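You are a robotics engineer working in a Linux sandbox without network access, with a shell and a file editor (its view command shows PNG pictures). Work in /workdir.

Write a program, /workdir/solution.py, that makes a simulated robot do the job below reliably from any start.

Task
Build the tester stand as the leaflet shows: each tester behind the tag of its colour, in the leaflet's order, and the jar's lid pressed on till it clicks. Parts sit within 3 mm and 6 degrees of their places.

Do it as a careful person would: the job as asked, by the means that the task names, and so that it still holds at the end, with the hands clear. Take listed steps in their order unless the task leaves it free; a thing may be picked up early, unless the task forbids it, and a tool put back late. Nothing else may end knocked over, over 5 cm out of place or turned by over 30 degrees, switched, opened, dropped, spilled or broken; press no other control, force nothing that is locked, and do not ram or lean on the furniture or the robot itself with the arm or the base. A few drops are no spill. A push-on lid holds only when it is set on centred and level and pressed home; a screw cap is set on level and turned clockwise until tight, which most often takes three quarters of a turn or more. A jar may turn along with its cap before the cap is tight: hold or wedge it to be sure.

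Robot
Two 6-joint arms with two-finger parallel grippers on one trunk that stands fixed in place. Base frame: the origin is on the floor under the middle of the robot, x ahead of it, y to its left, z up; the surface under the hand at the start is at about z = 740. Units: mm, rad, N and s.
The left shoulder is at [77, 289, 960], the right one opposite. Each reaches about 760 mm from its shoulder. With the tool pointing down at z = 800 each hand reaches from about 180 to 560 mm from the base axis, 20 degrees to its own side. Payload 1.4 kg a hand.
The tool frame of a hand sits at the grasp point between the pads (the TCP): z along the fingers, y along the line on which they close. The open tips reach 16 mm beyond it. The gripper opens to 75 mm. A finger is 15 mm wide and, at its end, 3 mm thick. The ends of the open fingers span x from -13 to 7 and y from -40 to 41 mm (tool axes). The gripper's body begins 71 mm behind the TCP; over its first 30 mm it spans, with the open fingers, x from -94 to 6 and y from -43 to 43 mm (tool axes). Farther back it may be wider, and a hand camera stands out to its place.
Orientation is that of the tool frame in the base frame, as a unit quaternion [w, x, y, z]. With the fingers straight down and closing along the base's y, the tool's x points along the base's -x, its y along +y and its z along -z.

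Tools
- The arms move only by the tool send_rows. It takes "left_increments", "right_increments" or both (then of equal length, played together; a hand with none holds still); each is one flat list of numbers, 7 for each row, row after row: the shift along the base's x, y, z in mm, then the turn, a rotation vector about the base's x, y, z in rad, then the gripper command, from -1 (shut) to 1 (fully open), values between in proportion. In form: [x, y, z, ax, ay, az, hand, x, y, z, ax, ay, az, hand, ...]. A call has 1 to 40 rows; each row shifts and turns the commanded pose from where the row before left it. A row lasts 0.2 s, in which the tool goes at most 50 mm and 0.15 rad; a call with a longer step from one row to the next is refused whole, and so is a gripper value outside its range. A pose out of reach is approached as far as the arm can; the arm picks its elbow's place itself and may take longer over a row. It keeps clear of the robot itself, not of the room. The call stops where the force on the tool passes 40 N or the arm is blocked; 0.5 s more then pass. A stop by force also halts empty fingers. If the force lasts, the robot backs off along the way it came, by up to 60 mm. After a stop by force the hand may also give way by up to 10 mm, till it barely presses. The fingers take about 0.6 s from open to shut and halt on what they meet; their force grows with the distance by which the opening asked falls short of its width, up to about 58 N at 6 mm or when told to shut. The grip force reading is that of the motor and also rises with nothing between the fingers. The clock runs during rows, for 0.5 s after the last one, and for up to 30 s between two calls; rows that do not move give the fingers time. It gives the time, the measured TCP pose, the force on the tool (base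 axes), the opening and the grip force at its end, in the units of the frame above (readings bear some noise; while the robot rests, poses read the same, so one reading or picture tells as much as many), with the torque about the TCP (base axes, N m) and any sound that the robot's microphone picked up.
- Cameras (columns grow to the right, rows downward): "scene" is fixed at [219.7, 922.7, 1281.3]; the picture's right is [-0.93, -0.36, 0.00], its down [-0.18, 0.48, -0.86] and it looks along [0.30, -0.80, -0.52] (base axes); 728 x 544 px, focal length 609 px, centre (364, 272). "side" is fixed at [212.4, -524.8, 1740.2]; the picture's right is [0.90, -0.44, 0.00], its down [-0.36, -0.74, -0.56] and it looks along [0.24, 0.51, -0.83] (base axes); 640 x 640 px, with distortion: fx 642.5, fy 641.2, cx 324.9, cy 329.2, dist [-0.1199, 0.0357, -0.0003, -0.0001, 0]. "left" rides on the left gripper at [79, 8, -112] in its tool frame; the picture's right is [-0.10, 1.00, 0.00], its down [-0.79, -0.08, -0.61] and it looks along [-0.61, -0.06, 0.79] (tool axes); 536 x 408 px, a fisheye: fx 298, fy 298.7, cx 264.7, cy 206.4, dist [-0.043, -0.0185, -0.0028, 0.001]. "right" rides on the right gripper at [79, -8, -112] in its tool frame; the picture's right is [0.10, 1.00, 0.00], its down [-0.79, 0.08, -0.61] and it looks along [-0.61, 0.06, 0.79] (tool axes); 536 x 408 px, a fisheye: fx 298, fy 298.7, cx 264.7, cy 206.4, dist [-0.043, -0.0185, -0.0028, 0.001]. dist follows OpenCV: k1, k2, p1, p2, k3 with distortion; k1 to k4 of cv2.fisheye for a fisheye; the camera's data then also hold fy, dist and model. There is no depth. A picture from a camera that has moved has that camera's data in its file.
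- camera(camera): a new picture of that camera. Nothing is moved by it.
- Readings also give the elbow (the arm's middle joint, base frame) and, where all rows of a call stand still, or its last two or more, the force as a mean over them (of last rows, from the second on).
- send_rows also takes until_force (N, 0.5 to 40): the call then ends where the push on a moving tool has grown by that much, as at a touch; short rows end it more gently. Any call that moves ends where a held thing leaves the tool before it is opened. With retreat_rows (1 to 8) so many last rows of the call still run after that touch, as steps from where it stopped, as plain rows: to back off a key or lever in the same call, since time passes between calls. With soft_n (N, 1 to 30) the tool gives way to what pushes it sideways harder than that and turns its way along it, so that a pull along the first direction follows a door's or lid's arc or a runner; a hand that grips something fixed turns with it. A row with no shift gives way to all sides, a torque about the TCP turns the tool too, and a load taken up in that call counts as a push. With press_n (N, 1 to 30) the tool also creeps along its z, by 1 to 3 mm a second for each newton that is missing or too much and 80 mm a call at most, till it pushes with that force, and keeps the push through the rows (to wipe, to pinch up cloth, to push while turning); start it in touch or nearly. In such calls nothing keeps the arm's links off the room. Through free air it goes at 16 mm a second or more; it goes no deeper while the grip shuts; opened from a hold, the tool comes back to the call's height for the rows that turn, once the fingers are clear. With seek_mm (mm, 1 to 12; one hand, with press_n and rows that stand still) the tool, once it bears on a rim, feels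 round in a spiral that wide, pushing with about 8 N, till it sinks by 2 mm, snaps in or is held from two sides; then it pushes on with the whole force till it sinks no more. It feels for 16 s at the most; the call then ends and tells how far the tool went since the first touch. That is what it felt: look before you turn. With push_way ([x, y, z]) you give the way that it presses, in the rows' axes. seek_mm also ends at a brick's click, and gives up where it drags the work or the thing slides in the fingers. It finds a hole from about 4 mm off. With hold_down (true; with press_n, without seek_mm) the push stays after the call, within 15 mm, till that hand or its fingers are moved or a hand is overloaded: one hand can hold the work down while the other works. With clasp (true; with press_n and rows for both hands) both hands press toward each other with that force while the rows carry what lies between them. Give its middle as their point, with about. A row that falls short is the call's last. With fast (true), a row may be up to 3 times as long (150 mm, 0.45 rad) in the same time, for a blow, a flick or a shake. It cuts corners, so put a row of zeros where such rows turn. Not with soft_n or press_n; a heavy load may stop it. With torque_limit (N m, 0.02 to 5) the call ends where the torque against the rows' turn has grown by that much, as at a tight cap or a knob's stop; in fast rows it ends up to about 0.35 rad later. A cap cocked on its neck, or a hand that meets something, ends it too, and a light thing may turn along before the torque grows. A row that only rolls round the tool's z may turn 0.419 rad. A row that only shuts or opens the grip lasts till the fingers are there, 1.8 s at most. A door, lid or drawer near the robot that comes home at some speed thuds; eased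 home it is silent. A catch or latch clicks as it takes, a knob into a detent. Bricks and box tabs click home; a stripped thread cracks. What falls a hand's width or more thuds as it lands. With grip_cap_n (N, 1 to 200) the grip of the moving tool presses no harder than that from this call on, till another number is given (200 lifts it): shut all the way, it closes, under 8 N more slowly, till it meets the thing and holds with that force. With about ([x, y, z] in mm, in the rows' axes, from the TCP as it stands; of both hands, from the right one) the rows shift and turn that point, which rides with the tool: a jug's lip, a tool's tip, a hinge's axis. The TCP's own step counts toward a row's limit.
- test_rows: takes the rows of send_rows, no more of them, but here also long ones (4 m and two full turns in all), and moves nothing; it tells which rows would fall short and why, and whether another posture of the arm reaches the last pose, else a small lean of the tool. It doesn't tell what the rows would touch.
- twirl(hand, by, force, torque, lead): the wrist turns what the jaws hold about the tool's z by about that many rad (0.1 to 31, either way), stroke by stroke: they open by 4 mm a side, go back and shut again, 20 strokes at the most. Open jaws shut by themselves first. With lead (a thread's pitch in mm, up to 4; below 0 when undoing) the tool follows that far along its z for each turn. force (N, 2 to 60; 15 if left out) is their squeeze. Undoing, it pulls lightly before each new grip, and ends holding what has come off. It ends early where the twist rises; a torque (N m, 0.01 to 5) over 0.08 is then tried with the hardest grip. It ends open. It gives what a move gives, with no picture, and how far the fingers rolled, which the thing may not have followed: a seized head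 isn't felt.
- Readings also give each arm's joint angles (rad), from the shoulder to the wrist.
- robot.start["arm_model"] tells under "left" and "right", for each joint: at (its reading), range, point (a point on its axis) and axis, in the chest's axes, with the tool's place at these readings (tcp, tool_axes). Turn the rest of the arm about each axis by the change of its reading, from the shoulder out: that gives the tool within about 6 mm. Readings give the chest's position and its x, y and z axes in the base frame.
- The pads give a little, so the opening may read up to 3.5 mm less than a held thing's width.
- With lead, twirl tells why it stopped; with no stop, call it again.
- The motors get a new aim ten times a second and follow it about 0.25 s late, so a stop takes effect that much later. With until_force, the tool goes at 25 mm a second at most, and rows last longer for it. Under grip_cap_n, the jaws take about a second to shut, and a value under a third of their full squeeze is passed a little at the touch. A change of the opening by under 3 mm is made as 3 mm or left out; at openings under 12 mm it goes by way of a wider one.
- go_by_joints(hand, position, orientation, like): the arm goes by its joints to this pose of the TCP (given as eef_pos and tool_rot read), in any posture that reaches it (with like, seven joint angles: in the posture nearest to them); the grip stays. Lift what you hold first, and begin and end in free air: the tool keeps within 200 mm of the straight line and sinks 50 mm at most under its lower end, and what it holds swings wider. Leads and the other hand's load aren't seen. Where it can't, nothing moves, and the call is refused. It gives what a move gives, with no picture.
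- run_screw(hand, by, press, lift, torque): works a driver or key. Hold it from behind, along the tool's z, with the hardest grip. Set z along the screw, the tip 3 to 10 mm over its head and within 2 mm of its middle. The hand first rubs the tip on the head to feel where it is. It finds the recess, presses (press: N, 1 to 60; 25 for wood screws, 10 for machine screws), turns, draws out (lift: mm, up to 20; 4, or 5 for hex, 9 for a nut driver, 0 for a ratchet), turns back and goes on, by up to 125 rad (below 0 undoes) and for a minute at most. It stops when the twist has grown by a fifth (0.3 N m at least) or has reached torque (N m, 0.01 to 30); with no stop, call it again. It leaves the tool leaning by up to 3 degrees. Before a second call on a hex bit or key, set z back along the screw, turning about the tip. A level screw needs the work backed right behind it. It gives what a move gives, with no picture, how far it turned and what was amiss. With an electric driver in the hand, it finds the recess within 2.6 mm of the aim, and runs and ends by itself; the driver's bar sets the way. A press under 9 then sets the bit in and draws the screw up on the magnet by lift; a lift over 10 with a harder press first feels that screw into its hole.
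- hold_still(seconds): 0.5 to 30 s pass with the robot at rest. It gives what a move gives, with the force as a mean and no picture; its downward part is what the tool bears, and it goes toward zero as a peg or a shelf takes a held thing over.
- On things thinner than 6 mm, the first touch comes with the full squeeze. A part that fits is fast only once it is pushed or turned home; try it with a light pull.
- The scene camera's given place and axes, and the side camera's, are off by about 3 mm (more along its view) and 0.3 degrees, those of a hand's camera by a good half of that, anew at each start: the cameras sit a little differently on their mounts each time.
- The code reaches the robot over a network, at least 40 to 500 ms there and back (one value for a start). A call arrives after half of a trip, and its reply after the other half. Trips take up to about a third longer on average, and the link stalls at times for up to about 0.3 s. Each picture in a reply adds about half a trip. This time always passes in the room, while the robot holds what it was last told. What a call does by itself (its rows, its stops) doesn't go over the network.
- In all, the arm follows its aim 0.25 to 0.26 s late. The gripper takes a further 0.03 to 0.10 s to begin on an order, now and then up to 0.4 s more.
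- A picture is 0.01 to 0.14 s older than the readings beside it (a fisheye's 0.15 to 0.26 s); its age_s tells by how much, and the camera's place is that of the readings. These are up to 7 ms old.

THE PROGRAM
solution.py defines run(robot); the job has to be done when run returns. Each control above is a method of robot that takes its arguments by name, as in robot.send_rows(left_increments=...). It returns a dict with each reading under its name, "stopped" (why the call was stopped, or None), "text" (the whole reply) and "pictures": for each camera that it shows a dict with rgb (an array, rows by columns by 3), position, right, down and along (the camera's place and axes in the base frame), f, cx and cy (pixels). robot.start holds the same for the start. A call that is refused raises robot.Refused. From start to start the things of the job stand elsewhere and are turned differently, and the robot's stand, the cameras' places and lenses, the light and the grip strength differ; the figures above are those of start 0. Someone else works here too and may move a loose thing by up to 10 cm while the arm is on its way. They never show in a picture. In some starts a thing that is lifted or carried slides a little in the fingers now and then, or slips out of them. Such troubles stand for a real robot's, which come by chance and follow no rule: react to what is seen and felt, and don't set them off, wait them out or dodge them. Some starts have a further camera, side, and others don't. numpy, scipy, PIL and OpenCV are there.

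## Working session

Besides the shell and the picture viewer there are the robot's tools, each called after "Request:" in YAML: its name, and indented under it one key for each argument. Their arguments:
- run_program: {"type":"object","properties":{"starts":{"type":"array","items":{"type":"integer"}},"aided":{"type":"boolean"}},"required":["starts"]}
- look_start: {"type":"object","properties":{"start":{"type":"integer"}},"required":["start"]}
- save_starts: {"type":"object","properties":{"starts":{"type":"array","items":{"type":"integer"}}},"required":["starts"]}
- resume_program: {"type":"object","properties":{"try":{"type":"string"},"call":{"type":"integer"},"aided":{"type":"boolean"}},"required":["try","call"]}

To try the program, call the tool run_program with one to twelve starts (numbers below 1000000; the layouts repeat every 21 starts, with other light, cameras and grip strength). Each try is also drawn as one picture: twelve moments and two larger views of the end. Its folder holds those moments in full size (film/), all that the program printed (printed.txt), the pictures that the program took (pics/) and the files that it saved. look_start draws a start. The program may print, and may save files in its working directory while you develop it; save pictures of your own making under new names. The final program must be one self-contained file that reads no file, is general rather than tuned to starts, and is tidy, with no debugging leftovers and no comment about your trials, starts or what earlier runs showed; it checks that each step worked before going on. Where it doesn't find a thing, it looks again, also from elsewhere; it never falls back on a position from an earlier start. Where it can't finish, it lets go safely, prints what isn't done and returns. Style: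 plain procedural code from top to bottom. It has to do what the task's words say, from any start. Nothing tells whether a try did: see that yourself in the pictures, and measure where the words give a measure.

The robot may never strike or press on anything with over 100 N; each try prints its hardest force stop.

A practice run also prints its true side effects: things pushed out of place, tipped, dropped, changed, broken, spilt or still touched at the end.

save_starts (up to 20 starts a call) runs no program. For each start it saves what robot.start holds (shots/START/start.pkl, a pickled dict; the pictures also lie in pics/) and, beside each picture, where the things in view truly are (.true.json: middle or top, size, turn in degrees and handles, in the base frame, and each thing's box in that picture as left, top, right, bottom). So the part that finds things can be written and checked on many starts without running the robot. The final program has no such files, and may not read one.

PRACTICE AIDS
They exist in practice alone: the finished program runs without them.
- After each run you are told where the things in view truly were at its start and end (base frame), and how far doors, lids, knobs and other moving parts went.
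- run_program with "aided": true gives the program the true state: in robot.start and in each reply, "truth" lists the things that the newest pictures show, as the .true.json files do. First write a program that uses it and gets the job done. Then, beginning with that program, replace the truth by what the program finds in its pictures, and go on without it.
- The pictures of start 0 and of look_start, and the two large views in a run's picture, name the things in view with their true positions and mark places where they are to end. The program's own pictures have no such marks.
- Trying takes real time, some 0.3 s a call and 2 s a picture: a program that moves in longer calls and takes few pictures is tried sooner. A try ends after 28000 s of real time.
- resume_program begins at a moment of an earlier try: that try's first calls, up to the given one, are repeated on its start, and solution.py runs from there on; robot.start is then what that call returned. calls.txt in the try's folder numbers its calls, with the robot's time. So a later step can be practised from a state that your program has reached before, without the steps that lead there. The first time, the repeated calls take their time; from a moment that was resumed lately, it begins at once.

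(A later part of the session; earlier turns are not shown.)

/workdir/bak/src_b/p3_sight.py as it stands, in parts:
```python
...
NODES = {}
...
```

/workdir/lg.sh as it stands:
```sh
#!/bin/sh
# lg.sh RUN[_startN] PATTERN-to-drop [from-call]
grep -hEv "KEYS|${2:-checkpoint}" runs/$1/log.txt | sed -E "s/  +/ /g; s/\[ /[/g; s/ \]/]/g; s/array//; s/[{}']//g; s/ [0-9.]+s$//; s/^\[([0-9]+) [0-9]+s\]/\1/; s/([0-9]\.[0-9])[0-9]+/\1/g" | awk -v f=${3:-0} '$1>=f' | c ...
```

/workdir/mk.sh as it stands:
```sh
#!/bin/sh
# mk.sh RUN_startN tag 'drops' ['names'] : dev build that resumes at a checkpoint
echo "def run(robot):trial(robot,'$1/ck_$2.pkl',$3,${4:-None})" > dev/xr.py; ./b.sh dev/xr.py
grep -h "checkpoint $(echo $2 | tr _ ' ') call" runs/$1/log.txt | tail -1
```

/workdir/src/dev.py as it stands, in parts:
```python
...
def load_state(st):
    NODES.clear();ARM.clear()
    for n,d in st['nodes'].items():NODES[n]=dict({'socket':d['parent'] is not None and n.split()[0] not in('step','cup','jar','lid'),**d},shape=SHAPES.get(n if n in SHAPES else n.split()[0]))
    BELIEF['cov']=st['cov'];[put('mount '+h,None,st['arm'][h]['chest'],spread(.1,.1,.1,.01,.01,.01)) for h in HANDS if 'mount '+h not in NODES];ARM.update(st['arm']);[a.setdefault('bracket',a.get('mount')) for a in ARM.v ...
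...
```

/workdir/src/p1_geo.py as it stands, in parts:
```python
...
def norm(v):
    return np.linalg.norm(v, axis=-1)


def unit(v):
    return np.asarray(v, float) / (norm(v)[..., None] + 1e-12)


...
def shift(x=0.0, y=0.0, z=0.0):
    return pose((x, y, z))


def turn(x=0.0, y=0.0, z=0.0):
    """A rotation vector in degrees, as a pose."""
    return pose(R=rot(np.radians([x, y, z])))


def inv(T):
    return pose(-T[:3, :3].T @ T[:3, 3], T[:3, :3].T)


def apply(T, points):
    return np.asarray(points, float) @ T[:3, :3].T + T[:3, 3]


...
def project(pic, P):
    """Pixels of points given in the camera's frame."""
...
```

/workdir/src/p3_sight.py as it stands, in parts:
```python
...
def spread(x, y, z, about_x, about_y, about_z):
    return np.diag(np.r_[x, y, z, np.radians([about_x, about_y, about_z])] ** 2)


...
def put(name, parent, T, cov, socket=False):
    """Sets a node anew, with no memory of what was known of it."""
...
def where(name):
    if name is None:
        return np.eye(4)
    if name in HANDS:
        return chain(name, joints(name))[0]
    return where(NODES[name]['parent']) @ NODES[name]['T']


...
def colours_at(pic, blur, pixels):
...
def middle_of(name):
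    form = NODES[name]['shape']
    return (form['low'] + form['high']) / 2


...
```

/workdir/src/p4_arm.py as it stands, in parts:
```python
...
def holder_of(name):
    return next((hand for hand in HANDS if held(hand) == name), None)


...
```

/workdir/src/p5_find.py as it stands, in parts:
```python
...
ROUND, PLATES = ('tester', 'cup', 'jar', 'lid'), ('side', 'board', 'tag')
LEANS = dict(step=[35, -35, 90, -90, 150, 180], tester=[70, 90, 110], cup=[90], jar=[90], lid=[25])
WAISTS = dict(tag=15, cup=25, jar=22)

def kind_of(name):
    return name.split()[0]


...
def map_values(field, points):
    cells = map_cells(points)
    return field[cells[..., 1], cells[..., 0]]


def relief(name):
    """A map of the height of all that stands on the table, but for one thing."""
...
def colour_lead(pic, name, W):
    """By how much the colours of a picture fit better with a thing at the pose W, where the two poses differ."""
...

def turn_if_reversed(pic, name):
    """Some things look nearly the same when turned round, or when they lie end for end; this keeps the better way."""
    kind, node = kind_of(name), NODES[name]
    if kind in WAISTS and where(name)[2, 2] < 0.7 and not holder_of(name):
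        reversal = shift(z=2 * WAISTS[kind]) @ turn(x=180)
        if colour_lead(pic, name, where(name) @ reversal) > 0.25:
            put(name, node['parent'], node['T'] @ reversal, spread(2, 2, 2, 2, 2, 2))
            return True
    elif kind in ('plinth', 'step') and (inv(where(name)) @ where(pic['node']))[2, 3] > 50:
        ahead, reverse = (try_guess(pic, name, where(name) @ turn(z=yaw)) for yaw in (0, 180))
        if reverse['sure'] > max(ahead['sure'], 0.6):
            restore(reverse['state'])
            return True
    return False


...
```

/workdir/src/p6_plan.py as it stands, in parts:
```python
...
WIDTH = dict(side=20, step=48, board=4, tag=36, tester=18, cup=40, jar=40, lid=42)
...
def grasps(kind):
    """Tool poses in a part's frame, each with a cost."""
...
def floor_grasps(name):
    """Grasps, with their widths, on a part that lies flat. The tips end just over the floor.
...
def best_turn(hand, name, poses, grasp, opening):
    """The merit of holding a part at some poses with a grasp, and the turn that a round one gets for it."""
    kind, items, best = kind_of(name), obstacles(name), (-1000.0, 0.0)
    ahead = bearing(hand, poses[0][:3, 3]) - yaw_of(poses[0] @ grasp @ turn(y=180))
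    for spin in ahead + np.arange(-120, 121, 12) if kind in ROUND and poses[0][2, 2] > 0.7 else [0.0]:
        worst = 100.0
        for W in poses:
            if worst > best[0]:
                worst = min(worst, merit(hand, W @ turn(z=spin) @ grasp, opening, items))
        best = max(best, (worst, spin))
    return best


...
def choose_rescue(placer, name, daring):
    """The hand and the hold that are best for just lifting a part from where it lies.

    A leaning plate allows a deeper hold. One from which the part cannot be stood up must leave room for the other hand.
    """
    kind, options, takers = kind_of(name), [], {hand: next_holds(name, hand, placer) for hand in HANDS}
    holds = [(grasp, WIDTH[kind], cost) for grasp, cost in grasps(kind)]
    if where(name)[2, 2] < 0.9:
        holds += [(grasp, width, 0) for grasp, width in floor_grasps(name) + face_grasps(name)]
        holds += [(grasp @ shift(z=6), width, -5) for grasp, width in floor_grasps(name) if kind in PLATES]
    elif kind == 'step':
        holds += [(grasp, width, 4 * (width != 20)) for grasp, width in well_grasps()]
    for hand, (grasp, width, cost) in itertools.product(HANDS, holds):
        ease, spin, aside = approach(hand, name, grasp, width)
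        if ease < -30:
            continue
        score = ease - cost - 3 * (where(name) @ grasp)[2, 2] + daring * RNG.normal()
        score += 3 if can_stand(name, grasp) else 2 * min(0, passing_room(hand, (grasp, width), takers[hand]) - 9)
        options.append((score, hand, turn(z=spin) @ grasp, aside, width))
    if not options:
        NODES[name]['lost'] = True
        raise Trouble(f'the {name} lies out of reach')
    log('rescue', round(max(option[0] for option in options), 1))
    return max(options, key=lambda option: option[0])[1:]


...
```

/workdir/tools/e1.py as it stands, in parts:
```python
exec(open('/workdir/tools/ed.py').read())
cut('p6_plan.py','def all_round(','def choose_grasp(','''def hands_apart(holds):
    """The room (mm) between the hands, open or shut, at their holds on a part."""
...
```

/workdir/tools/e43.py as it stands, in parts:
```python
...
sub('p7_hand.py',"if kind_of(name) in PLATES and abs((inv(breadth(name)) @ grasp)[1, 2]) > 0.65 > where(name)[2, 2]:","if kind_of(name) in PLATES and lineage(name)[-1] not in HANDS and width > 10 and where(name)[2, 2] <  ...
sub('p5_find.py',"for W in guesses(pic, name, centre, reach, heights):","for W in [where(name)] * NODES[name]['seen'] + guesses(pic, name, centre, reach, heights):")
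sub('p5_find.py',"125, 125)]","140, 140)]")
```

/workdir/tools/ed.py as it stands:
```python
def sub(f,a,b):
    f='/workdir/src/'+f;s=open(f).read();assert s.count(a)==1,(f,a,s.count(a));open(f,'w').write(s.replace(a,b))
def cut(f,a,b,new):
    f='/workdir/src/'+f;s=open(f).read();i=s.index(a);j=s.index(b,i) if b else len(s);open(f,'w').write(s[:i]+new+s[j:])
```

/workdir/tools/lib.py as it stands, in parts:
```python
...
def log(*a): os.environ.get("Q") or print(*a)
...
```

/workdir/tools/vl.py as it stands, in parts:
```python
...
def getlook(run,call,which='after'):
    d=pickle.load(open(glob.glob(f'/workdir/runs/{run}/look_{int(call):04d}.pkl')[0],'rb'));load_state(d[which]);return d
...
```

View /workdir/viz/v.png

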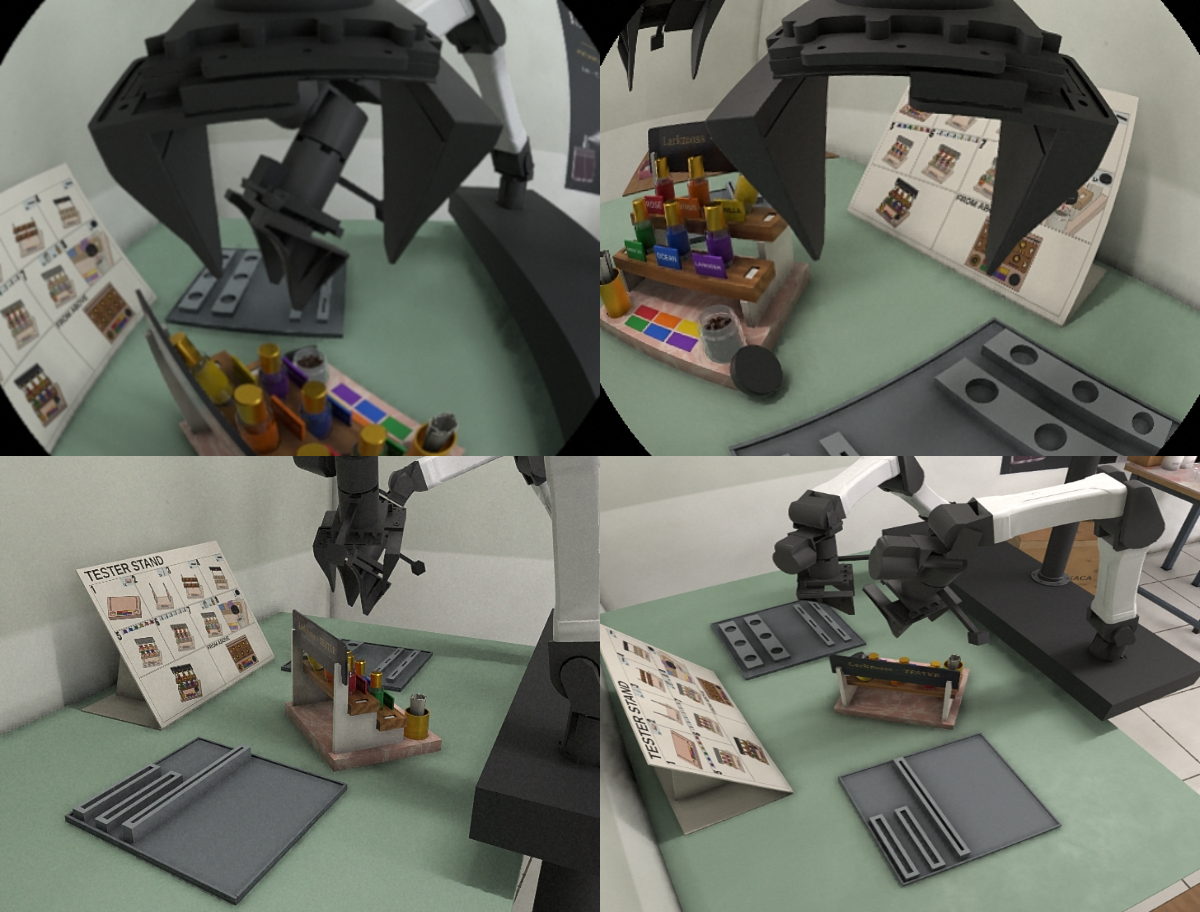

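```bash
cd /workdir && export Q=1; grep -n "def colours_at" -A12 src/p3_sight.py; grep -n "def log_colour" -A4 src/p3_sight.py; cat tools/lib.py; cat > tools/t79.py <<'E'
exec(open('/workdir/tools/vl.py').read().split("if __name__")[0])
import re
def hollow_depth(pic):
    V = inv(where(pic['node'])) @ where('lid')
    eye = inv(V)[:3, 3]
    angles, radii = np.meshgrid(np.arctan2(-eye[1], -eye[0]) + np.linspace(-0.8, 0.8, 11), np.arange(0, 20, 0.5))
    points = np.dstack([radii * np.cos(angles), radii * np.sin(angles), 0 * radii + 13.2 * (eye[2] > 0)])
    light = np.median(np.log(colours_at(pic, 0.5, project(pic, apply(V, points))).mean(-1) + 3), axis=1)
    return np.median(light[:16]) - light[20:].min(), unit(eye)[2], norm(eye)
for run in sorted(glob.glob('runs/059_*'))+sorted(glob.glob('runs/054_*')):
    out=[]
    for l in open(run+'/log.txt'):
        m=re.match(r'\[(\d+) .* look (left|right).*lid',l)
        if m and len(out)<7:
            try:d=getlook(run[5:],m.group(1))
            except Exception as e:continue
            if d['wanted'] and d['wanted'][0]=='lid' and not holder_of('lid') and NODES['lid']['parent']!='jar':
                a,b,c=hollow_depth(dict(d['pic']));out.append(f'{m.group(1)}:{a:.2f}({b:.1f},{c:.0f})')
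    print(run[5:],*out)
E
python tools/t79.py
```

```text
182:def colours_at(pic, blur, pixels):
183-    if blur not in pic:
184-        pic[blur] = cv2.GaussianBlur(pic['rgb'].astype(np.float32), (0, 0), blur)
185-    flat = pixels.reshape(-1, 2).astype(np.float32)
186-    grid = np.pad(flat, ((0, 256 - len(flat) % 256), (0, 0))).reshape(-1, 256, 2)
187-    values = cv2.remap(pic[blur], grid, None, cv2.INTER_LINEAR, borderMode=cv2.BORDER_REPLICATE)
188-    return values.reshape(-1, 3)[:len(flat)].reshape(*pixels.shape[:-1], 3)
189-
190-
191-def find_edges(pic, s, reach):
192-    """For each sample, the offset (pixels) to the best fitting edge and its quality."""
193-    offsets = np.arange(-reach - 1.5, reach + 1.51, 0.5)
194-    across = s['pixel'][:, None] + offsets[:, None] * s['normal'][:, None]
124:def log_colour(colour):
125-    return np.log(colour + 10.0)
126-
127-
128-def subset(samples, keep):
import sys,glob,os
sys.path[:0]=['/workdir/tools']
_src=''.join(open(f).read() for f in sorted(glob.glob('/workdir/src/p[0-9]*.py')))+open('/workdir/src/dev.py').read()
exec(compile(_src,'all','exec'))
from mont import mont
def log(*a): os.environ.get("Q") or print(*a)
def truth(s):
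    T={}
    for f in glob.glob(f'/workdir/shots/{s}/pics/*.true.json'):
        for t in json.load(open(f))['things']: T[(t['name'],tuple(t['centre']))]=t
    return [t for k,t in sorted(T.items())]
class Fake:
    def __init__(s,n): s.start=pickle.load(open(f'/workdir/shots/{n}/start.pkl','rb'))
    def camera(s,camera): return dict(pictures={camera:s.start['pictures'][camera]})
def begin(n,tr=True):
    NODES.clear();ARM.clear();BELIEF['cov']=np.zeros((0,0));connect(Fake(n))
    if tr:from_truth(truth(n))
def draw(eye,at,f=500,size=(420,340),balls=None):
    eye,at=np.array(eye,float),np.array(at,float);z=unit(at-eye);x=unit(np.cross(z,UP));C=pose(eye,np.c_[x,np.cross(z,x),z])
    pic=dict(f=f,cx=size[0]/2,cy=size[1]/2);uv=np.stack(np.meshgrid(np.arange(size[0]),np.arange(size[1])),-1).reshape(-1,2)
    im=cast(list(scenery().values()),eye,sight_line(pic,uv)@C[:3,:3].T)[1].reshape(size[1],size[0],3)[...,::-1].astype(np.uint8).copy()
    for b in ([] if balls is None else balls):
        P=apply(inv(C),b[:3]);cv2.circle(im,tuple(project(pic,P).astype(int)),int(b[3]*f/norm(P)),(0,0,255))
    return im
def worst(balls,skip=()):
    o=[(gap(balls,[(NODES[n]['shape'],where(n))]),n) for n in things() if n not in skip and lineage(n)[-1] not in HANDS]+[(gap(balls,[f]),'furn%d'%k) for k,f in enumerate(FURNITURE)]
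    return [(round(float(a),1),n) for a,n in sorted(o)[:3]]
def pose_arm(h,T,op=None):
    ARM[h]['read']=solve(h,T)[0]-NODES[h]['T']
    if op is not None:ARM[h]['opening']=op
059_start40 892:0.02(0.7,191) 895:0.01(0.7,170) 897:0.00(0.6,154) 911:-0.06(0.7,188) 914:-0.11(0.5,167) 920:-0.05(0.5,154)
059_start41 940:0.02(0.8,195) 943:0.04(0.8,172) 948:0.04(0.8,155) 960:0.04(0.8,190) 963:-0.01(0.8,170) 968:-0.01(0.8,157)
059_start42
059_start43 1011:-0.02(0.5,182) 1014:-0.02(0.4,163) 1017:-0.03(0.4,152) 1031:0.02(0.8,187) 1034:0.00(0.7,168) 1037:-0.01(0.6,154)
059_start44 1081:0.01(0.8,192) 1084:-0.01(0.7,169) 1089:-0.02(0.6,154)
059_start45 730:-0.02(0.5,178) 733:-0.03(0.4,159) 735:-0.02(0.4,149) 873:-0.18(0.1,183) 877:0.02(0.1,158) 883:0.31(0.0,148) 890:-0.18(0.1,182)
059_start46 1022:-0.01(0.5,184) 1025:-0.03(0.4,164) 1027:-0.03(0.3,153) 1041:0.02(0.7,190) 1044:-0.01(0.7,171) 1049:-0.01(0.6,155)
059_start47 799:-0.02(0.5,183) 802:-0.02(0.4,164) 807:-0.02(0.3,150)
059_start48 745:-0.03(0.5,183) 748:-0.02(0.4,164) 753:-0.01(0.4,152) 835:1.69(0.5,182) 838:1.31(0.4,164) 840:-0.03(0.4,151) 889:2.06(0.7,191)
059_start49 935:0.08(0.8,197) 938:0.04(0.8,173) 943:0.05(0.8,158) 969:1.16(0.8,197) 972:1.19(0.8,175) 976:1.13(0.8,158) 1036:1.79(0.8,196)
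054_start88 813:-0.02(0.5,183) 817:-0.04(0.4,163) 822:-0.02(0.4,150)
054_start89 628:0.01(0.8,194) 631:0.05(0.8,172) 636:0.02(0.8,157)
054_start90 629:-0.02(0.5,184) 632:-0.02(0.4,167) 634:-0.03(0.4,154) 646:-0.02(0.5,187) 649:0.01(0.4,167) 651:0.12(0.3,155)
054_start91 703:0.06(0.8,193) 706:0.03(0.8,171) 711:0.03(0.8,155)
054_start92 751:0.03(0.8,194) 754:0.01(0.7,169) 759:0.01(0.6,155)
054_start93
054_start94 622:-0.04(0.5,184) 625:-0.02(0.4,165) 628:-0.04(0.4,154)
054_start95 618:0.03(0.8,194) 621:0.03(0.8,172) 626:0.04(0.7,158)
054_start96 646:0.04(0.8,188) 649:0.01(0.7,166) 651:-0.02(0.6,152)
054_start97 697:0.07(0.8,190) 700:0.05(0.8,167) 703:0.02(0.7,155)
054_start98 681:0.02(0.8,187) 684:0.02(0.8,167) 689:0.02(0.7,152)
054_start99 633:0.07(0.8,192) 636:0.06(0.8,169) 639:0.04(0.7,155)
```

```bash
cd /workdir && python - <<'E'
exec(open('/workdir/tools/ed.py').read())
sub('p5_find.py',"lid=[25])\nWAISTS = dict(tag=15, cup=25, jar=22)","lid=[25, 50, 80])\nWAISTS = dict(tag=15, cup=25, jar=22, lid=6.6)")
cut('p5_find.py',"def turn_if_reversed(","    elif kind in ('plinth', 'step') and (inv",'''def reversal(name):
    return shift(z=2 * WAISTS[kind_of(name)]) @ turn(x=180)


def lid_reversed(pic):
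    """Whether the lid shows the other face than thought. The hollow one is known by its far wall, in shade."""
    V = inv(where(pic['node'])) @ where('lid') @ shift(z=WAISTS['lid'])
    x, y, z = unit(inv(V)[:3, 3])
    angles, radii = np.meshgrid(np.arctan2(-y, -x) + np.linspace(-0.8, 0.8, 11), np.arange(0, 20, 0.5))
    face = np.dstack([radii * np.cos(angles), radii * np.sin(angles), 0 * radii + WAISTS['lid'] * np.sign(z)])
    light = np.median(np.log(colours_at(pic, 0.5, project(pic, apply(V, face))).mean(-1) + 3), axis=1)
    shade = np.median(light[:16]) - light[20:].min()
    return (z > 0.3 and shade > 0.6) or (z < -0.5 and shade < 0.2)


def turn_if_reversed(pic, name):
    """Some things look nearly the same when turned round, or when they lie end for end; this keeps the better way."""
    kind, node = kind_of(name), NODES[name]
    if kind in WAISTS and (name == 'lid' or where(name)[2, 2] < 0.7) and not holder_of(name):
        if lid_reversed(pic) if name == 'lid' else colour_lead(pic, name, where(name) @ reversal(name)) > 0.25:
            put(name, node['parent'], node['T'] @ reversal(name), spread(2, 2, 2, 2, 2, 2))
            return True
''')
sub('p6_plan.py',"""    for spin in ahead + np.arange(-120, 121, 12) if kind in ROUND and poses[0][2, 2] > 0.7 else [0.0]:
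""","""    spins = ahead + np.arange(-120, 121, 12) if kind in ROUND and poses[0][2, 2] > 0.7 else [0.0]
    for spin in range(0, 360, 12) if name == 'lid' and poses[0][2, 2] < 0.9 else spins:
""")
sub('p6_plan.py',"""        holds += [(grasp @ shift(z=6), width, -5) for grasp, width in floor_grasps(name) if kind in PLATES]
""","""        holds += [(grasp @ shift(z=6), width, -5) for grasp, width in floor_grasps(name) if kind in PLATES]
        holds += [(reversal(name) @ grasp, WIDTH[kind], cost) for grasp, cost in grasps(kind) if name == 'lid']
""")
E
cat src/dev.py | sed -n 1,113p | cut -c1-220; ./mk.sh 059_start49 lid_dropped "{}" "['lid']"
```

```text
# ---------------------------------------------------------------- dev only
import pickle,time,os,json
np.set_printoptions(precision=2,suppress=True,linewidth=200)
DEV=dict(calls=0,pics=0,t0=time.time())
class Link:
    def __init__(s,robot): s.r=robot;s.start=robot.start;s.Refused=robot.Refused
    def __getattr__(s,k):
        def f(**kw):
            DEV['calls']+=1;r=getattr(s.r,k)(**kw)
            if 'truth' in r:DEV['truth']=r['truth']
            if k!='camera' and (r.get('stopped') or 'short' in r['text']):log('!!',r['stopped'],[l for l in r['text'].split('\n') if 'short' in l])
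            if k!='camera':[log('KEY',x,r[x]) for x in r if not any(w in x for w in('left','right','chest')) and x not in('t','stopped','text','pictures','truth','stops so far')]
            if k=='camera' and 'heard' in r:log('SOUND',r['heard'])
            return r
        return f
def log(*a):
    with open('log.txt','a') as f:print('[%d %ds]'%(DEV['calls'],time.time()-DEV['t0']),*a,file=f)
def overlay(pic,names=None,k=1.5):
    it=scenery();s=edge_samples(pic,names or things(),it);d,q=find_edges(pic,s,2)
    im=cv2.resize(pic['rgb'][...,::-1],None,fx=k,fy=k,interpolation=cv2.INTER_CUBIC);im=np.clip(im*1.2,0,255).astype(np.uint8)
    for u,dd,qq in zip(s['pixel'],d,q):
        cv2.circle(im,tuple(np.round(((u+.5)*k-.5)*16).astype(int)),10,(0,255,0) if qq>0 and abs(dd)<1 else (0,0,255),-1,cv2.LINE_AA,4)
    return np.ascontiguousarray(im[::-1,::-1]) if pic.get('model')=='fisheye' else im
def state():
    return dict(nodes={n:{k:v for k,v in d.items() if k!='shape'} for n,d in NODES.items()},cov=BELIEF['cov'],arm=ARM,robot={k:v for k,v in ROBOT.items() if k not in('link','reply')},calls=DEV['calls'])
def load_state(st):
    NODES.clear();ARM.clear()
    for n,d in st['nodes'].items():NODES[n]=dict({'socket':d['parent'] is not None and n.split()[0] not in('step','cup','jar','lid'),**d},shape=SHAPES.get(n if n in SHAPES else n.split()[0]))
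    BELIEF['cov']=st['cov'];[put('mount '+h,None,st['arm'][h]['chest'],spread(.1,.1,.1,.01,.01,.01)) for h in HANDS if 'mount '+h not in NODES];ARM.update(st['arm']);[a.setdefault('bracket',a.get('mount')) for a in ARM.v
def checkpoint(tag):
    pickle.dump(state(),open('ck_%s.pkl'%tag.replace(' ','_'),'wb'));log('== checkpoint',tag,'call',DEV['calls'])
_look=look
def look(camera,*wanted,**kw):
    before=pickle.dumps(state());t=time.process_time();pic=_look(camera,*wanted,**kw)
    pickle.dump(dict(before=pickle.loads(before),after=state(),pic={k:v for k,v in pic.items() if isinstance(k,str)},wanted=wanted,truth=DEV.get('truth')),open('look_%04d.pkl'%DEV['calls'],'wb'))
    log('look',camera,{str(k):round(float(v),2) for k,v in pic['share'].items()},'%.1fs'%(time.process_time()-t))
    return pic
def six(T): return np.r_[T[:3,3],np.degrees(rotvec(T[:3,:3]))]
def from_truth(tr):
    P=lambda t:shift(*t['centre'][:2],t['foot_top_z'][0])@turn(z=t['yaw'])
    g=lambda n:[P(t) for t in tr if n in t['name']]
    declare_things()
    for n,T in (('plinth',g('plinth')[0]),('left tray',g('name board')[0]@shift(z=-8)),('right tray',g('red tester')[0]@shift(z=-8))):
        put(n,None,T,on_surface(1,1));NODES[n]['lost']=False
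    for n,T in zip(('step 1','step 2'),sorted(g('wooden'),key=lambda T:T[0,3])):
        par='left tray' if T[2,3]>743 else None;put(n,par,inv(where(par))@T,on_surface(1,1));NODES[n]['lost']=False
def true_error(name):
    tr=DEV.get('truth') or [];P=lambda t:shift(*t['centre'][:2],t['foot_top_z'][0])@turn(z=t['yaw'])
    pl=[P(t) for t in tr if 'plinth' in t['name']]
    if not pl:return None
    c=[(norm(np.array(t['centre'])[:2]-where(name)[:2,3])+abs(t['foot_top_z'][0]-where(name)[2,3]),k) for k,t in enumerate(tr) if all(w in t['name'] or w.isdigit() for w in name.split())]
    if not c:return None
    t=tr[min(c)[1]];return six(inv(pl[0]@inv(where('plinth'))@ideal_seat(name))@P(t))[[0,1,2,5]],t['tilt']
_send=send
def send(hand,commands,grips=None,**kw):
    a=ARM[hand];q0=a['read'].copy();r=_send(hand,commands,grips,**kw)
    with open('sends.pkl','ab') as f:pickle.dump(dict(call=DEV['calls'],hand=hand,q0=q0,cmd=np.array(commands),q1=a['read'].copy(),held=held(hand),by=sys._getframe(2).f_code.co_name,force=ROBOT['reply'][hand+'_contact_fo
    return r
import sys
def resume(robot,path):
    ROBOT['link']=Link(robot);load_state(pickle.load(open('/workdir/runs/'+path,'rb')));ROBOT['reply']=robot.start
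def report():
    tr=DEV['start truth'] or [];P=lambda t:shift(*t['centre'][:2],t['foot_top_z'][0])@turn(z=t['yaw'])
    o=[]
    for n,key,T in (('plinth','plinth',np.eye(4)),('left tray','name board',shift(z=8)),('right tray','red tester',shift(z=8)),('step 1','wooden',np.eye(4)),('step 2','wooden',np.eye(4))):
        c=[apart(where(n)@T,P(t)) for t in tr if key in t['name']]
        o.append(n[:2]+(' %d/%d'%min(c) if c and not NODES[n]['lost'] else ' --'))
    for n in ('cup','jar','lid'):o.append('%s %s %s'%(n,(NODES[n]['parent'] or 'T')[0],'--' if NODES[n]['lost'] else NODES[n]['T'][:2,3].round().astype(int).tolist()))
    log('FOUND',' | '.join(o))
_build,_survey,_bring,_run=build,survey,bring_plinth,run
def build(hand,name):_build(hand,name);checkpoint(name)
def survey():_survey();report();checkpoint('found')
def bring_plinth():_bring();checkpoint('dragged')
def run(robot):
    DEV['start truth']=robot.start.get('truth')
    try:_run(Link(robot));log('END')
    except Exception:
        import traceback;log('CRASH',traceback.format_exc());print('crash')
def go_on(robot,path,first):
    resume(robot,path);names=list(BASES)
    try:
        for name,hand,_,_ in build_order()[names.index(first):]:build(hand,name)
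        inspect();print('built')
    except Trouble as e:log('GAVE UP',e);print('gave up',e)
    withdraw()
DROP={}
_aim=aim
def aim(hand,name):
    if DROP.get(name):
        k=DROP[name].pop(0);path=route(hand,tool_for(name,entry_pose(name,ENTRY[kind_of(name)][3]+18)))[1];path=path[:k if k>=1 else 1+int(k*len(path))]
        drive(hand,path);log('DROP AT',name,apply(where(name),middle_of(name)).round());note_fallen(name);g=ARM[hand]['grip']=min(1,(ARM[hand]['hold']+14)/37.5-1)
        send(hand,[ARM[hand]['aim']]*3,[g,g,g]);checkpoint(name+' dropped');raise Trouble('DROPPED '+name)
    return _aim(hand,name)
def true_pose(name):
    c=[t for t in DEV.get('truth') or [] if all(w in t['name'] or w.isdigit() for w in name.split())];m=apply(where(name),middle_of(name))
    if not c:return None
    t=min(c,key=lambda t:norm(t['centre']-m));return (m-t['centre']).round(1),t['tilt'],t['yaw']
_find=find
def find(name):
    s=NODES[name]['seen'];_find(name)
    if s:log('REFOUND',name,not NODES[name]['lost'],apply(where(name),middle_of(name)).round(),np.degrees(np.arccos(where(name)[2,2])).round(),yaw_of(where(name)).round(),true_pose(name));checkpoint(name+' refound')
def trial(robot,path,drops,names=None):
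    resume(robot,path);DROP.update(drops)
    for name,hand,_,_ in build_order():
        if name in (names or drops):
            try:build(hand,name);print('built',name)
            except Trouble as e:
                log('GAVE UP',e);print('gave up',name,e);NODES[name]['seen']=False
                if held('left') or held('right') or name in FRAME:break
            except Exception:
                import traceback;log('CRASH',traceback.format_exc());print('crash');break
[949 2652s] == checkpoint lid dropped call 949
```

Request:
resume_program:
  try: "059_start49"
  call: 949

```text
start 49: the program ran to its end; ended at 2751 s after 239 calls; force stops 0; side effects: none; picture: runs/060_start49/film.png
truly, at the start (base frame, mm): pink stone plinth middle [472.0, 35.0, 750.0], turned 121.0 degrees; stepped side middle [582.0, 401.0, 825.0], turned 4.0 degrees; stepped side middle [625.0, 404.0, 825.0], turned 4.0 degrees; wooden step middle [404.0, 332.0, 754.0], turned -86.0 degrees; wooden step middle [479.0, 338.0, 754.0], turned -86.0 degrees; name board middle [541.0, 342.0, 778.0], turned -86.0 degrees; red scent tag middle [485.0, -230.0, 763.0], turned -93.0 degrees; red tester middle [594.0, -306.0, 784.0], turned -93.0 degrees; orange scent tag middle [476.0, -370.0, 763.0], turned -93.0 degrees; orange tester middle [658.0, -240.0, 784.0], turned -93.0 degrees; yellow scent tag middle [445.0, -227.0, 763.0], turned -93.0 degrees; yellow tester middle [654.0, -310.0, 784.0], turned -93.0 degrees; green scent tag middle [480.0, -300.0, 763.0], turned -93.0 degrees; green tester middle [590.0, -376.0, 784.0], turned -93.0 degrees; blue scent tag middle [436.0, -367.0, 763.0], turned -93.0 degrees; blue tester middle [650.0, -380.0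, 784.0], turned -93.0 degrees
truly, at the end (base frame, mm): pink stone plinth middle [403.0, 11.0, 750.0], turned -40.0 degrees; stepped side middle [494.0, -29.0, 825.0], turned -40.0 degrees; stepped side middle [348.0, 93.0, 825.0], turned -40.0 degrees; wooden step middle [431.0, 43.0, 832.0], turned -40.0 degrees; wooden step middle [399.0, 5.0, 798.0], turned -39.0 degrees; name board middle [453.0, 71.0, 905.0], turned -40.0 degrees; red scent tag middle [376.0, 68.0, 846.0], turned -40.0 degrees; red tester middle [391.0, 86.0, 864.0], turned -43.0 degrees; orange scent tag middle [421.0, 31.0, 846.0], turned -40.0 degrees; orange tester middle [436.0, 49.0, 864.0], turned -45.0 degrees; yellow scent tag middle [465.0, -6.0, 846.0], turned -40.0 degrees; yellow tester middle [480.0, 12.0, 864.0], turned -44.0 degrees; green scent tag middle [344.0, 30.0, 812.0], turned 141.0 degrees; green tester middle [359.0, 47.0, 830.0], turned -36.0 degrees; blue scent tag middle [387.0, -6.0, 815.0], turned -39.0 degrees; blue tester middle [404.0, 11.0, 830.0], turned 72.0 degrees
Trying again, as the fingers missed the lid.
Trying again, as the fingers missed the lid.
Trying again, as the fingers missed the lid.
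Trying again, as the fingers missed the lid.
Trying again, as the fingers missed the lid.
Trying again, as the fingers missed the lid.
Trying again, as the fingers missed the lid.
Trying again, as the fingers missed the lid.
Trying again, as the fingers missed the lid.
Trying again, as the fingers missed the lid.
gave up lid the lid could not be put in its place
```

```bash
cd /workdir; ./lg.sh $(ls runs | tail -1) "checkpoint|watch|guess|inhand" | head -70
```

```text
953 look right plinth: 0.7, right tray: 0.6
955 look right plinth: 0.8, right tray: 0.8
957 look right plinth: 0.7, right tray: 0.6
958 look scene plinth: 0.8, left tray: 0.9, right tray: 0.9
960 look right right tray: 0.7, plinth: 0.4
962 look right plinth: 0.7, right tray: 0.8
963 look side left tray: 0.8, plinth: 0.8, right tray: 0.9
965 look right right tray: 0.8, plinth: 0.7
967 look right plinth: 0.7, right tray: 0.6, left tray: 0.9
969 look right plinth: 0.7, right tray: 0.8
971 look right plinth: 0.7, left tray: 0.9
973 look right plinth: 0.8, right tray: 0.8, left tray: 0.8
975 look right right tray: 0.9, plinth: 0.7
977 look right plinth: 0.8, right tray: 0.6
979 look right right tray: 0.8, plinth: 0.8, left tray: 0.8
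980 look scene plinth: 0.8, left tray: 0.9, right tray: 0.9
983 look right right tray: 0.6, plinth: 0.8
985 look right plinth: 0.7, right tray: 0.7
986 look side left tray: 0.8, plinth: 0.8, right tray: 0.9
989 look right right tray: 0.8
991 look right right tray: 0.7
993 look right right tray: 0.9
996 look right plinth: 0.8, right tray: 0.7
998 look right right tray: 0.9
1000 look right right tray: 0.8, plinth: 0.8
1002 look right right tray: 0.8, plinth: 0.8, left tray: 0.8
1004 look right right tray: 0.8
1006 look right right tray: 0.9
1008 look right right tray: 0.9
1010 look right plinth: 0.7, right tray: 0.8
1012 look right plinth: 0.7, right tray: 0.5
1013 look scene plinth: 0.8, left tray: 0.9, right tray: 0.9
1015 look right 
1017 look right plinth: 0.8, right tray: 0.7
1018 look side left tray: 0.8, plinth: 0.7, right tray: 0.9
1020 look right right tray: 0.7, plinth: 1.0
1022 look right right tray: 0.8, plinth: 0.7, left tray: 0.3
1024 look right right tray: 0.6
1026 look right right tray: 0.9, plinth: 0.2
1028 look right plinth: 0.8, right tray: 0.7
1031 look right right tray: 0.8
1033 look right right tray: 0.8
1035 look right right tray: 0.8, plinth: 0.8, left tray: 0.8
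1037 look left plinth: 0.8, right tray: 0.8
1039 look left plinth: 0.7, left tray: 0.7, right tray: 0.8
1040 look scene plinth: 0.8, left tray: 0.9, right tray: 0.9
1042 look left plinth: 0.8, left tray: 0.6
1043 look side left tray: 0.7, plinth: 0.7, right tray: 0.8
1045 look left plinth: 0.6, left tray: 0.6, right tray: 0.8
1047 look left plinth: 0.8, left tray: 0.4
1049 look right plinth: 0.7, right tray: 0.6, left tray: 0.9
1051 look left plinth: 0.9, left tray: 0.5, right tray: 0.9
1053 look left left tray: 0.7, plinth: 0.3, right tray: 0.9
1055 look left left tray: 0.7
1058 look right plinth: 0.7, right tray: 0.5, left tray: 0.9
1060 look right plinth: 0.7, left tray: 0.8
1063 look right plinth: 0.7, right tray: 0.8, left tray: 0.8
1065 look left left tray: 0.8, plinth: 0.8
1067 look left left tray: 0.9
1067 REFOUND lid True [561. 421. 761.] 51.0 -2.0 None
1067 ease -100.0
1067 rescue -58.4
1068 PICK left lid [-8. 0. 18.5] 60.0 42 -4.0
1070 look left left tray: 0.8, lid: 0.7
1073 look left left tray: 0.8, lid: 0.7
1076 over lid -0.1
1078 look left left tray: 0.8, lid: 0.9
1080 shut [0.8 -1.3 -0.3 0.1 0.2 0.] 0.0
1082 TROUBLE the fingers missed the lid
1082 ease -100.0
```

```bash
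cd /workdir && export Q=1; ./lg.sh 060_start49 "checkpoint|watch|inhand" | head -32; python - <<'E'
exec(open('/workdir/tools/vl.py').read().split("if __name__")[0])
ims=[getlook('060_start49',c)['pic']['rgb'][...,::-1] for c in (953,955,957,962)]
ims=[cv2.resize(i,(600,456))[::-1,::-1] for i in ims]
cv2.imwrite('viz/v.png',np.vstack([np.hstack(ims[:2]),np.hstack(ims[2:])]))
E
```

```text
953 look right plinth: 0.7, right tray: 0.6
953 guess lid [443. -109. 818.] 6.0 65.0 0.0 83 83
953 guess lid [483. -138. 744.] 19.0 -160.0 0.0 50 50
953 guess lid [482. -139. 747.] 49.0 -112.0 0.0 38 38
953 guess lid [482. -138. 745.] 42.0 151.0 0.0 40 40
953 guess lid [483. -137. 741.] 50.0 -172.0 0.0 30 30
953 guess lid [482. -139. 745.] 48.0 -139.0 0.0 39 39
953 guess lid [483. -138. 744.] 21.0 -129.0 0.0 52 52
953 guess lid [483. -138. 743.] 19.0 169.0 0.0 50 50
953 guess lid [479. -140. 755.] 49.0 -77.0 0.8 50 50
953 guess lid [482. -138. 748.] 24.0 81.0 0.8 64 64
955 look right plinth: 0.8, right tray: 0.8
955 guess lid [480. -139. 751.] 46.0 -78.0 0.0 46 46
955 guess lid [482. -138. 747.] 23.0 81.0 0.7 57 57
957 look right plinth: 0.7, right tray: 0.6
957 guess lid [480. -141. 751.] 47.0 -78.0 0.0 55 55
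957 guess lid [481. -139. 749.] 24.0 81.0 0.5 61 61
958 look scene plinth: 0.8, left tray: 0.9, right tray: 0.9
958 guess lid [442. -109. 818.] 6.0 65.0 -0.0 14 36
958 guess lid [452. -252. 771.] 48.0 11.0 0.8 25 26
958 guess lid [458. -251. 764.] 46.0 -26.0 0.8 19 24
958 guess lid [444. -252. 781.] 51.0 7.0 0.8 27 27
958 guess lid [455. -241. 769.] 48.0 11.0 0.9 20 25
958 guess lid [443. -248. 784.] 50.0 12.0 0.8 28 28
958 guess lid [456. -240. 768.] 46.0 -25.0 0.9 20 26
958 guess lid [452. -249. 772.] 53.0 -24.0 0.8 23 24
958 guess lid [442. -244. 766.] 54.0 118.0 0.6 29 30
958 guess lid [448. -238. 777.] 21.0 83.0 0.5 30 32
960 look right right tray: 0.7, plinth: 0.4
960 guess lid [456. -239. 768.] 46.0 -25.0 0.4 47 47
960 guess lid [455. -240. 769.] 48.0 11.0 0.3 46 46
960 guess lid [458. -251. 764.] 46.0 -26.0 0.0 45 45
```

View /workdir/viz/v.png

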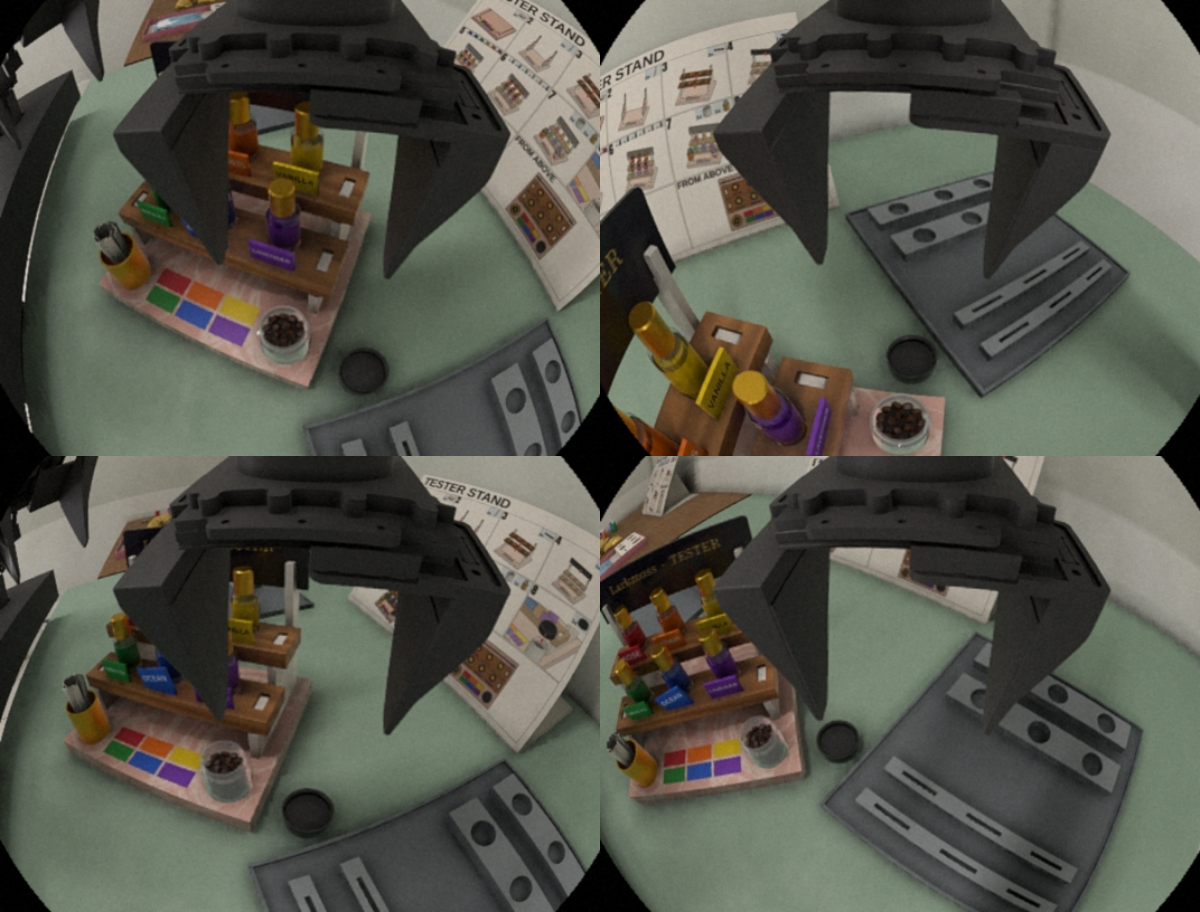

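```bash
cd /workdir && export Q=1; cat > tools/t80.py <<'E'
exec(open('/workdir/tools/vl.py').read().split("if __name__")[0])
import re
def steady(name,W):
    props=cv2.dilate(relief(name),np.ones((7,7)))
    points=apply(W,NODES[name]['shape']['skin']);m=apply(W,middle_of(name))
    c=points[:,2]-map_values(props,points);low=(points[:,2]-map_values(relief(name),points)).min()
    a=np.radians(np.arange(0,360,45));r=((points[c<3+max(low,0),:2]-m[:2])@[np.cos(a),np.sin(a)])
    return r.max(0).min()
for run in sorted(glob.glob('runs/05[5-9]_*'))+sorted(glob.glob('runs/060_*')):
    out=[];L=open(run+'/log.txt').read().split('\n')
    for i,l in enumerate(L):
        m=re.match(r'\[(\d+) .* REFOUND (.*) True \[(.*?)\] (\S+)',l)
        if m and m.group(2)!='plinth':
            n=m.group(2)
            try:d=getlook(run[5:],m.group(1))
            except Exception as e:continue
            f=run+'/ck_%s_refound.pkl'%n.replace(' ','_');st=pickle.load(open(f,'rb'))
            if st['calls']!=int(m.group(1)):continue
            load_state(st);pic=dict(d['pic'])
            nxt=[re.sub(r'.*TROUBLE the ','',x)[:14] for x in L[i:i+60] if 'TROUBLE' in x or 'DONE' in x or 'aimed' in x][:1]
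            nxt=nxt[0] if nxt and not nxt[0].startswith('[') else 'ok'
            print(run[5:8],run[14:],n,m.group(1),re.sub(r'\s+',' ',m.group(3)),m.group(4),'absent %.2f'%colour_lead(pic,n,shift(z=-2000)@where(n)),'steady %.0f'%steady(n,where(n)),nxt)
E
python tools/t80.py
```

```text
055 93 cup 566 507. 237. 762. 76.0 absent -0.21 steady 17 cup has shifte
057 88 tag green 413  403. -258. 741. 95.0 absent -0.64 steady 15 fingers missed
057 88 tag blue 517  479. -225. 754. 58.0 absent -0.52 steady 7 fingers missed
057 88 tag purple 648 482. -88. 741. 91.0 absent -0.65 steady 18 fingers missed
058 88 tag green 425  493. -202. 776. 8.0 absent -0.44 steady -4 ok
058 88 tag blue 478  479. -235. 753. 73.0 absent -0.35 steady 15 ok
058 88 tag purple 576 490. -88. 742. 96.0 absent -0.64 steady 20 ok
059 40 tag red 273 327. 102. 759. 91.0 absent 0.56 steady 16 fingers missed
059 40 tester green 642  388. -271. 756. 110.0 absent -0.47 steady 7 ok
059 40 jar 862  520. -143. 767. 1.0 absent -0.13 steady 20 ok
059 40 lid 909 458. -26. 749. 1.0 absent -0.73 steady 19 ok
059 41 tag purple 434  476. -103. 742. 91.0 absent -0.66 steady 20 hold on the ta
059 41 tester purple 743  620. -137. 753. 91.0 absent -0.59 steady 3 ok
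059 41 cup 835 439. 193. 759. 90.0 absent -0.40 steady 9 ok
059 41 lid 958  510. -185. 756. 7.0 absent -0.42 steady 10 ok
059 42 side 1 114 668. 145. 803. 49.0 absent -0.03 steady -56 fingers missed
059 43 board 228 470. 383. 748. 90.0 absent -0.25 steady 43 ok
059 43 tag red 365 322. 89. 762. 87.0 absent 0.47 steady 17 fingers missed
059 43 tester green 771 318. 107. 796. 0.0 absent -0.29 steady 12 right hand was
059 43 cup 931  198. -363. 761. 89.0 absent -0.22 steady 2 ok
059 43 lid 1029  499. -151. 752. 0.0 absent -0.43 steady 21 ok
059 44 tag red 296 356. 90. 762. 91.0 absent -0.49 steady 16 fingers missed
059 44 cup 849 244. 227. 770. 77.0 absent -0.51 steady 6 cup lies the o
059 44 jar 1021 700. 177. 757. 82.0 absent -0.13 steady 14 ok
059 45 tag green 317 457. 40. 761. 98.0 absent -0.65 steady 15 ok
059 45 jar 700 463. -19. 762. 1.0 absent -0.26 steady 20 ok
059 45 lid 869 554. 539. 764. 49.0 absent -0.34 steady 11 fingers missed
059 46 step 2 195 246. 379. 763. 89.0 absent -0.58 steady 14 ok
059 46 tag yellow 374 476. -50. 741. 89.0 absent -0.64 steady 16 fingers missed
059 46 tester blue 813  572. -204. 756. 85.0 absent -0.42 steady 13 ok
059 46 lid 1039  531. -226. 753. 2.0 absent -0.43 steady 20 ok
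059 47 tag yellow 317  431. -139. 771. 6.0 absent -0.63 steady 2 ok
059 47 tester yellow 521 462. 72. 869. 15.0 absent -0.28 steady 10 ok
059 47 jar 730  543. -200. 771. 72.0 absent -0.10 steady 6 ok
059 48 tester yellow 530 521. -21. 755. 82.0 absent -0.53 steady -4 ok
059 48 cup 679 539. 341. 779. 3.0 absent -0.06 steady 17 ok
059 48 lid 833 626. -45. 747. 1.0 absent -0.69 steady 20 ok
059 49 tag green 409 367. -59. 761. 91.0 absent -0.68 steady 15 ok
059 49 tester blue 753  334. -112. 755. 97.0 absent -0.46 steady 5 ok
059 49 jar 879  424. -105. 776. 66.0 absent -0.25 steady 12 ok
059 49 lid 967  480. -139. 747. 17.0 absent -0.72 steady 7 ok
060 49 lid 1067 561. 421. 761. 51.0 absent -0.34 steady 15 fingers missed
```

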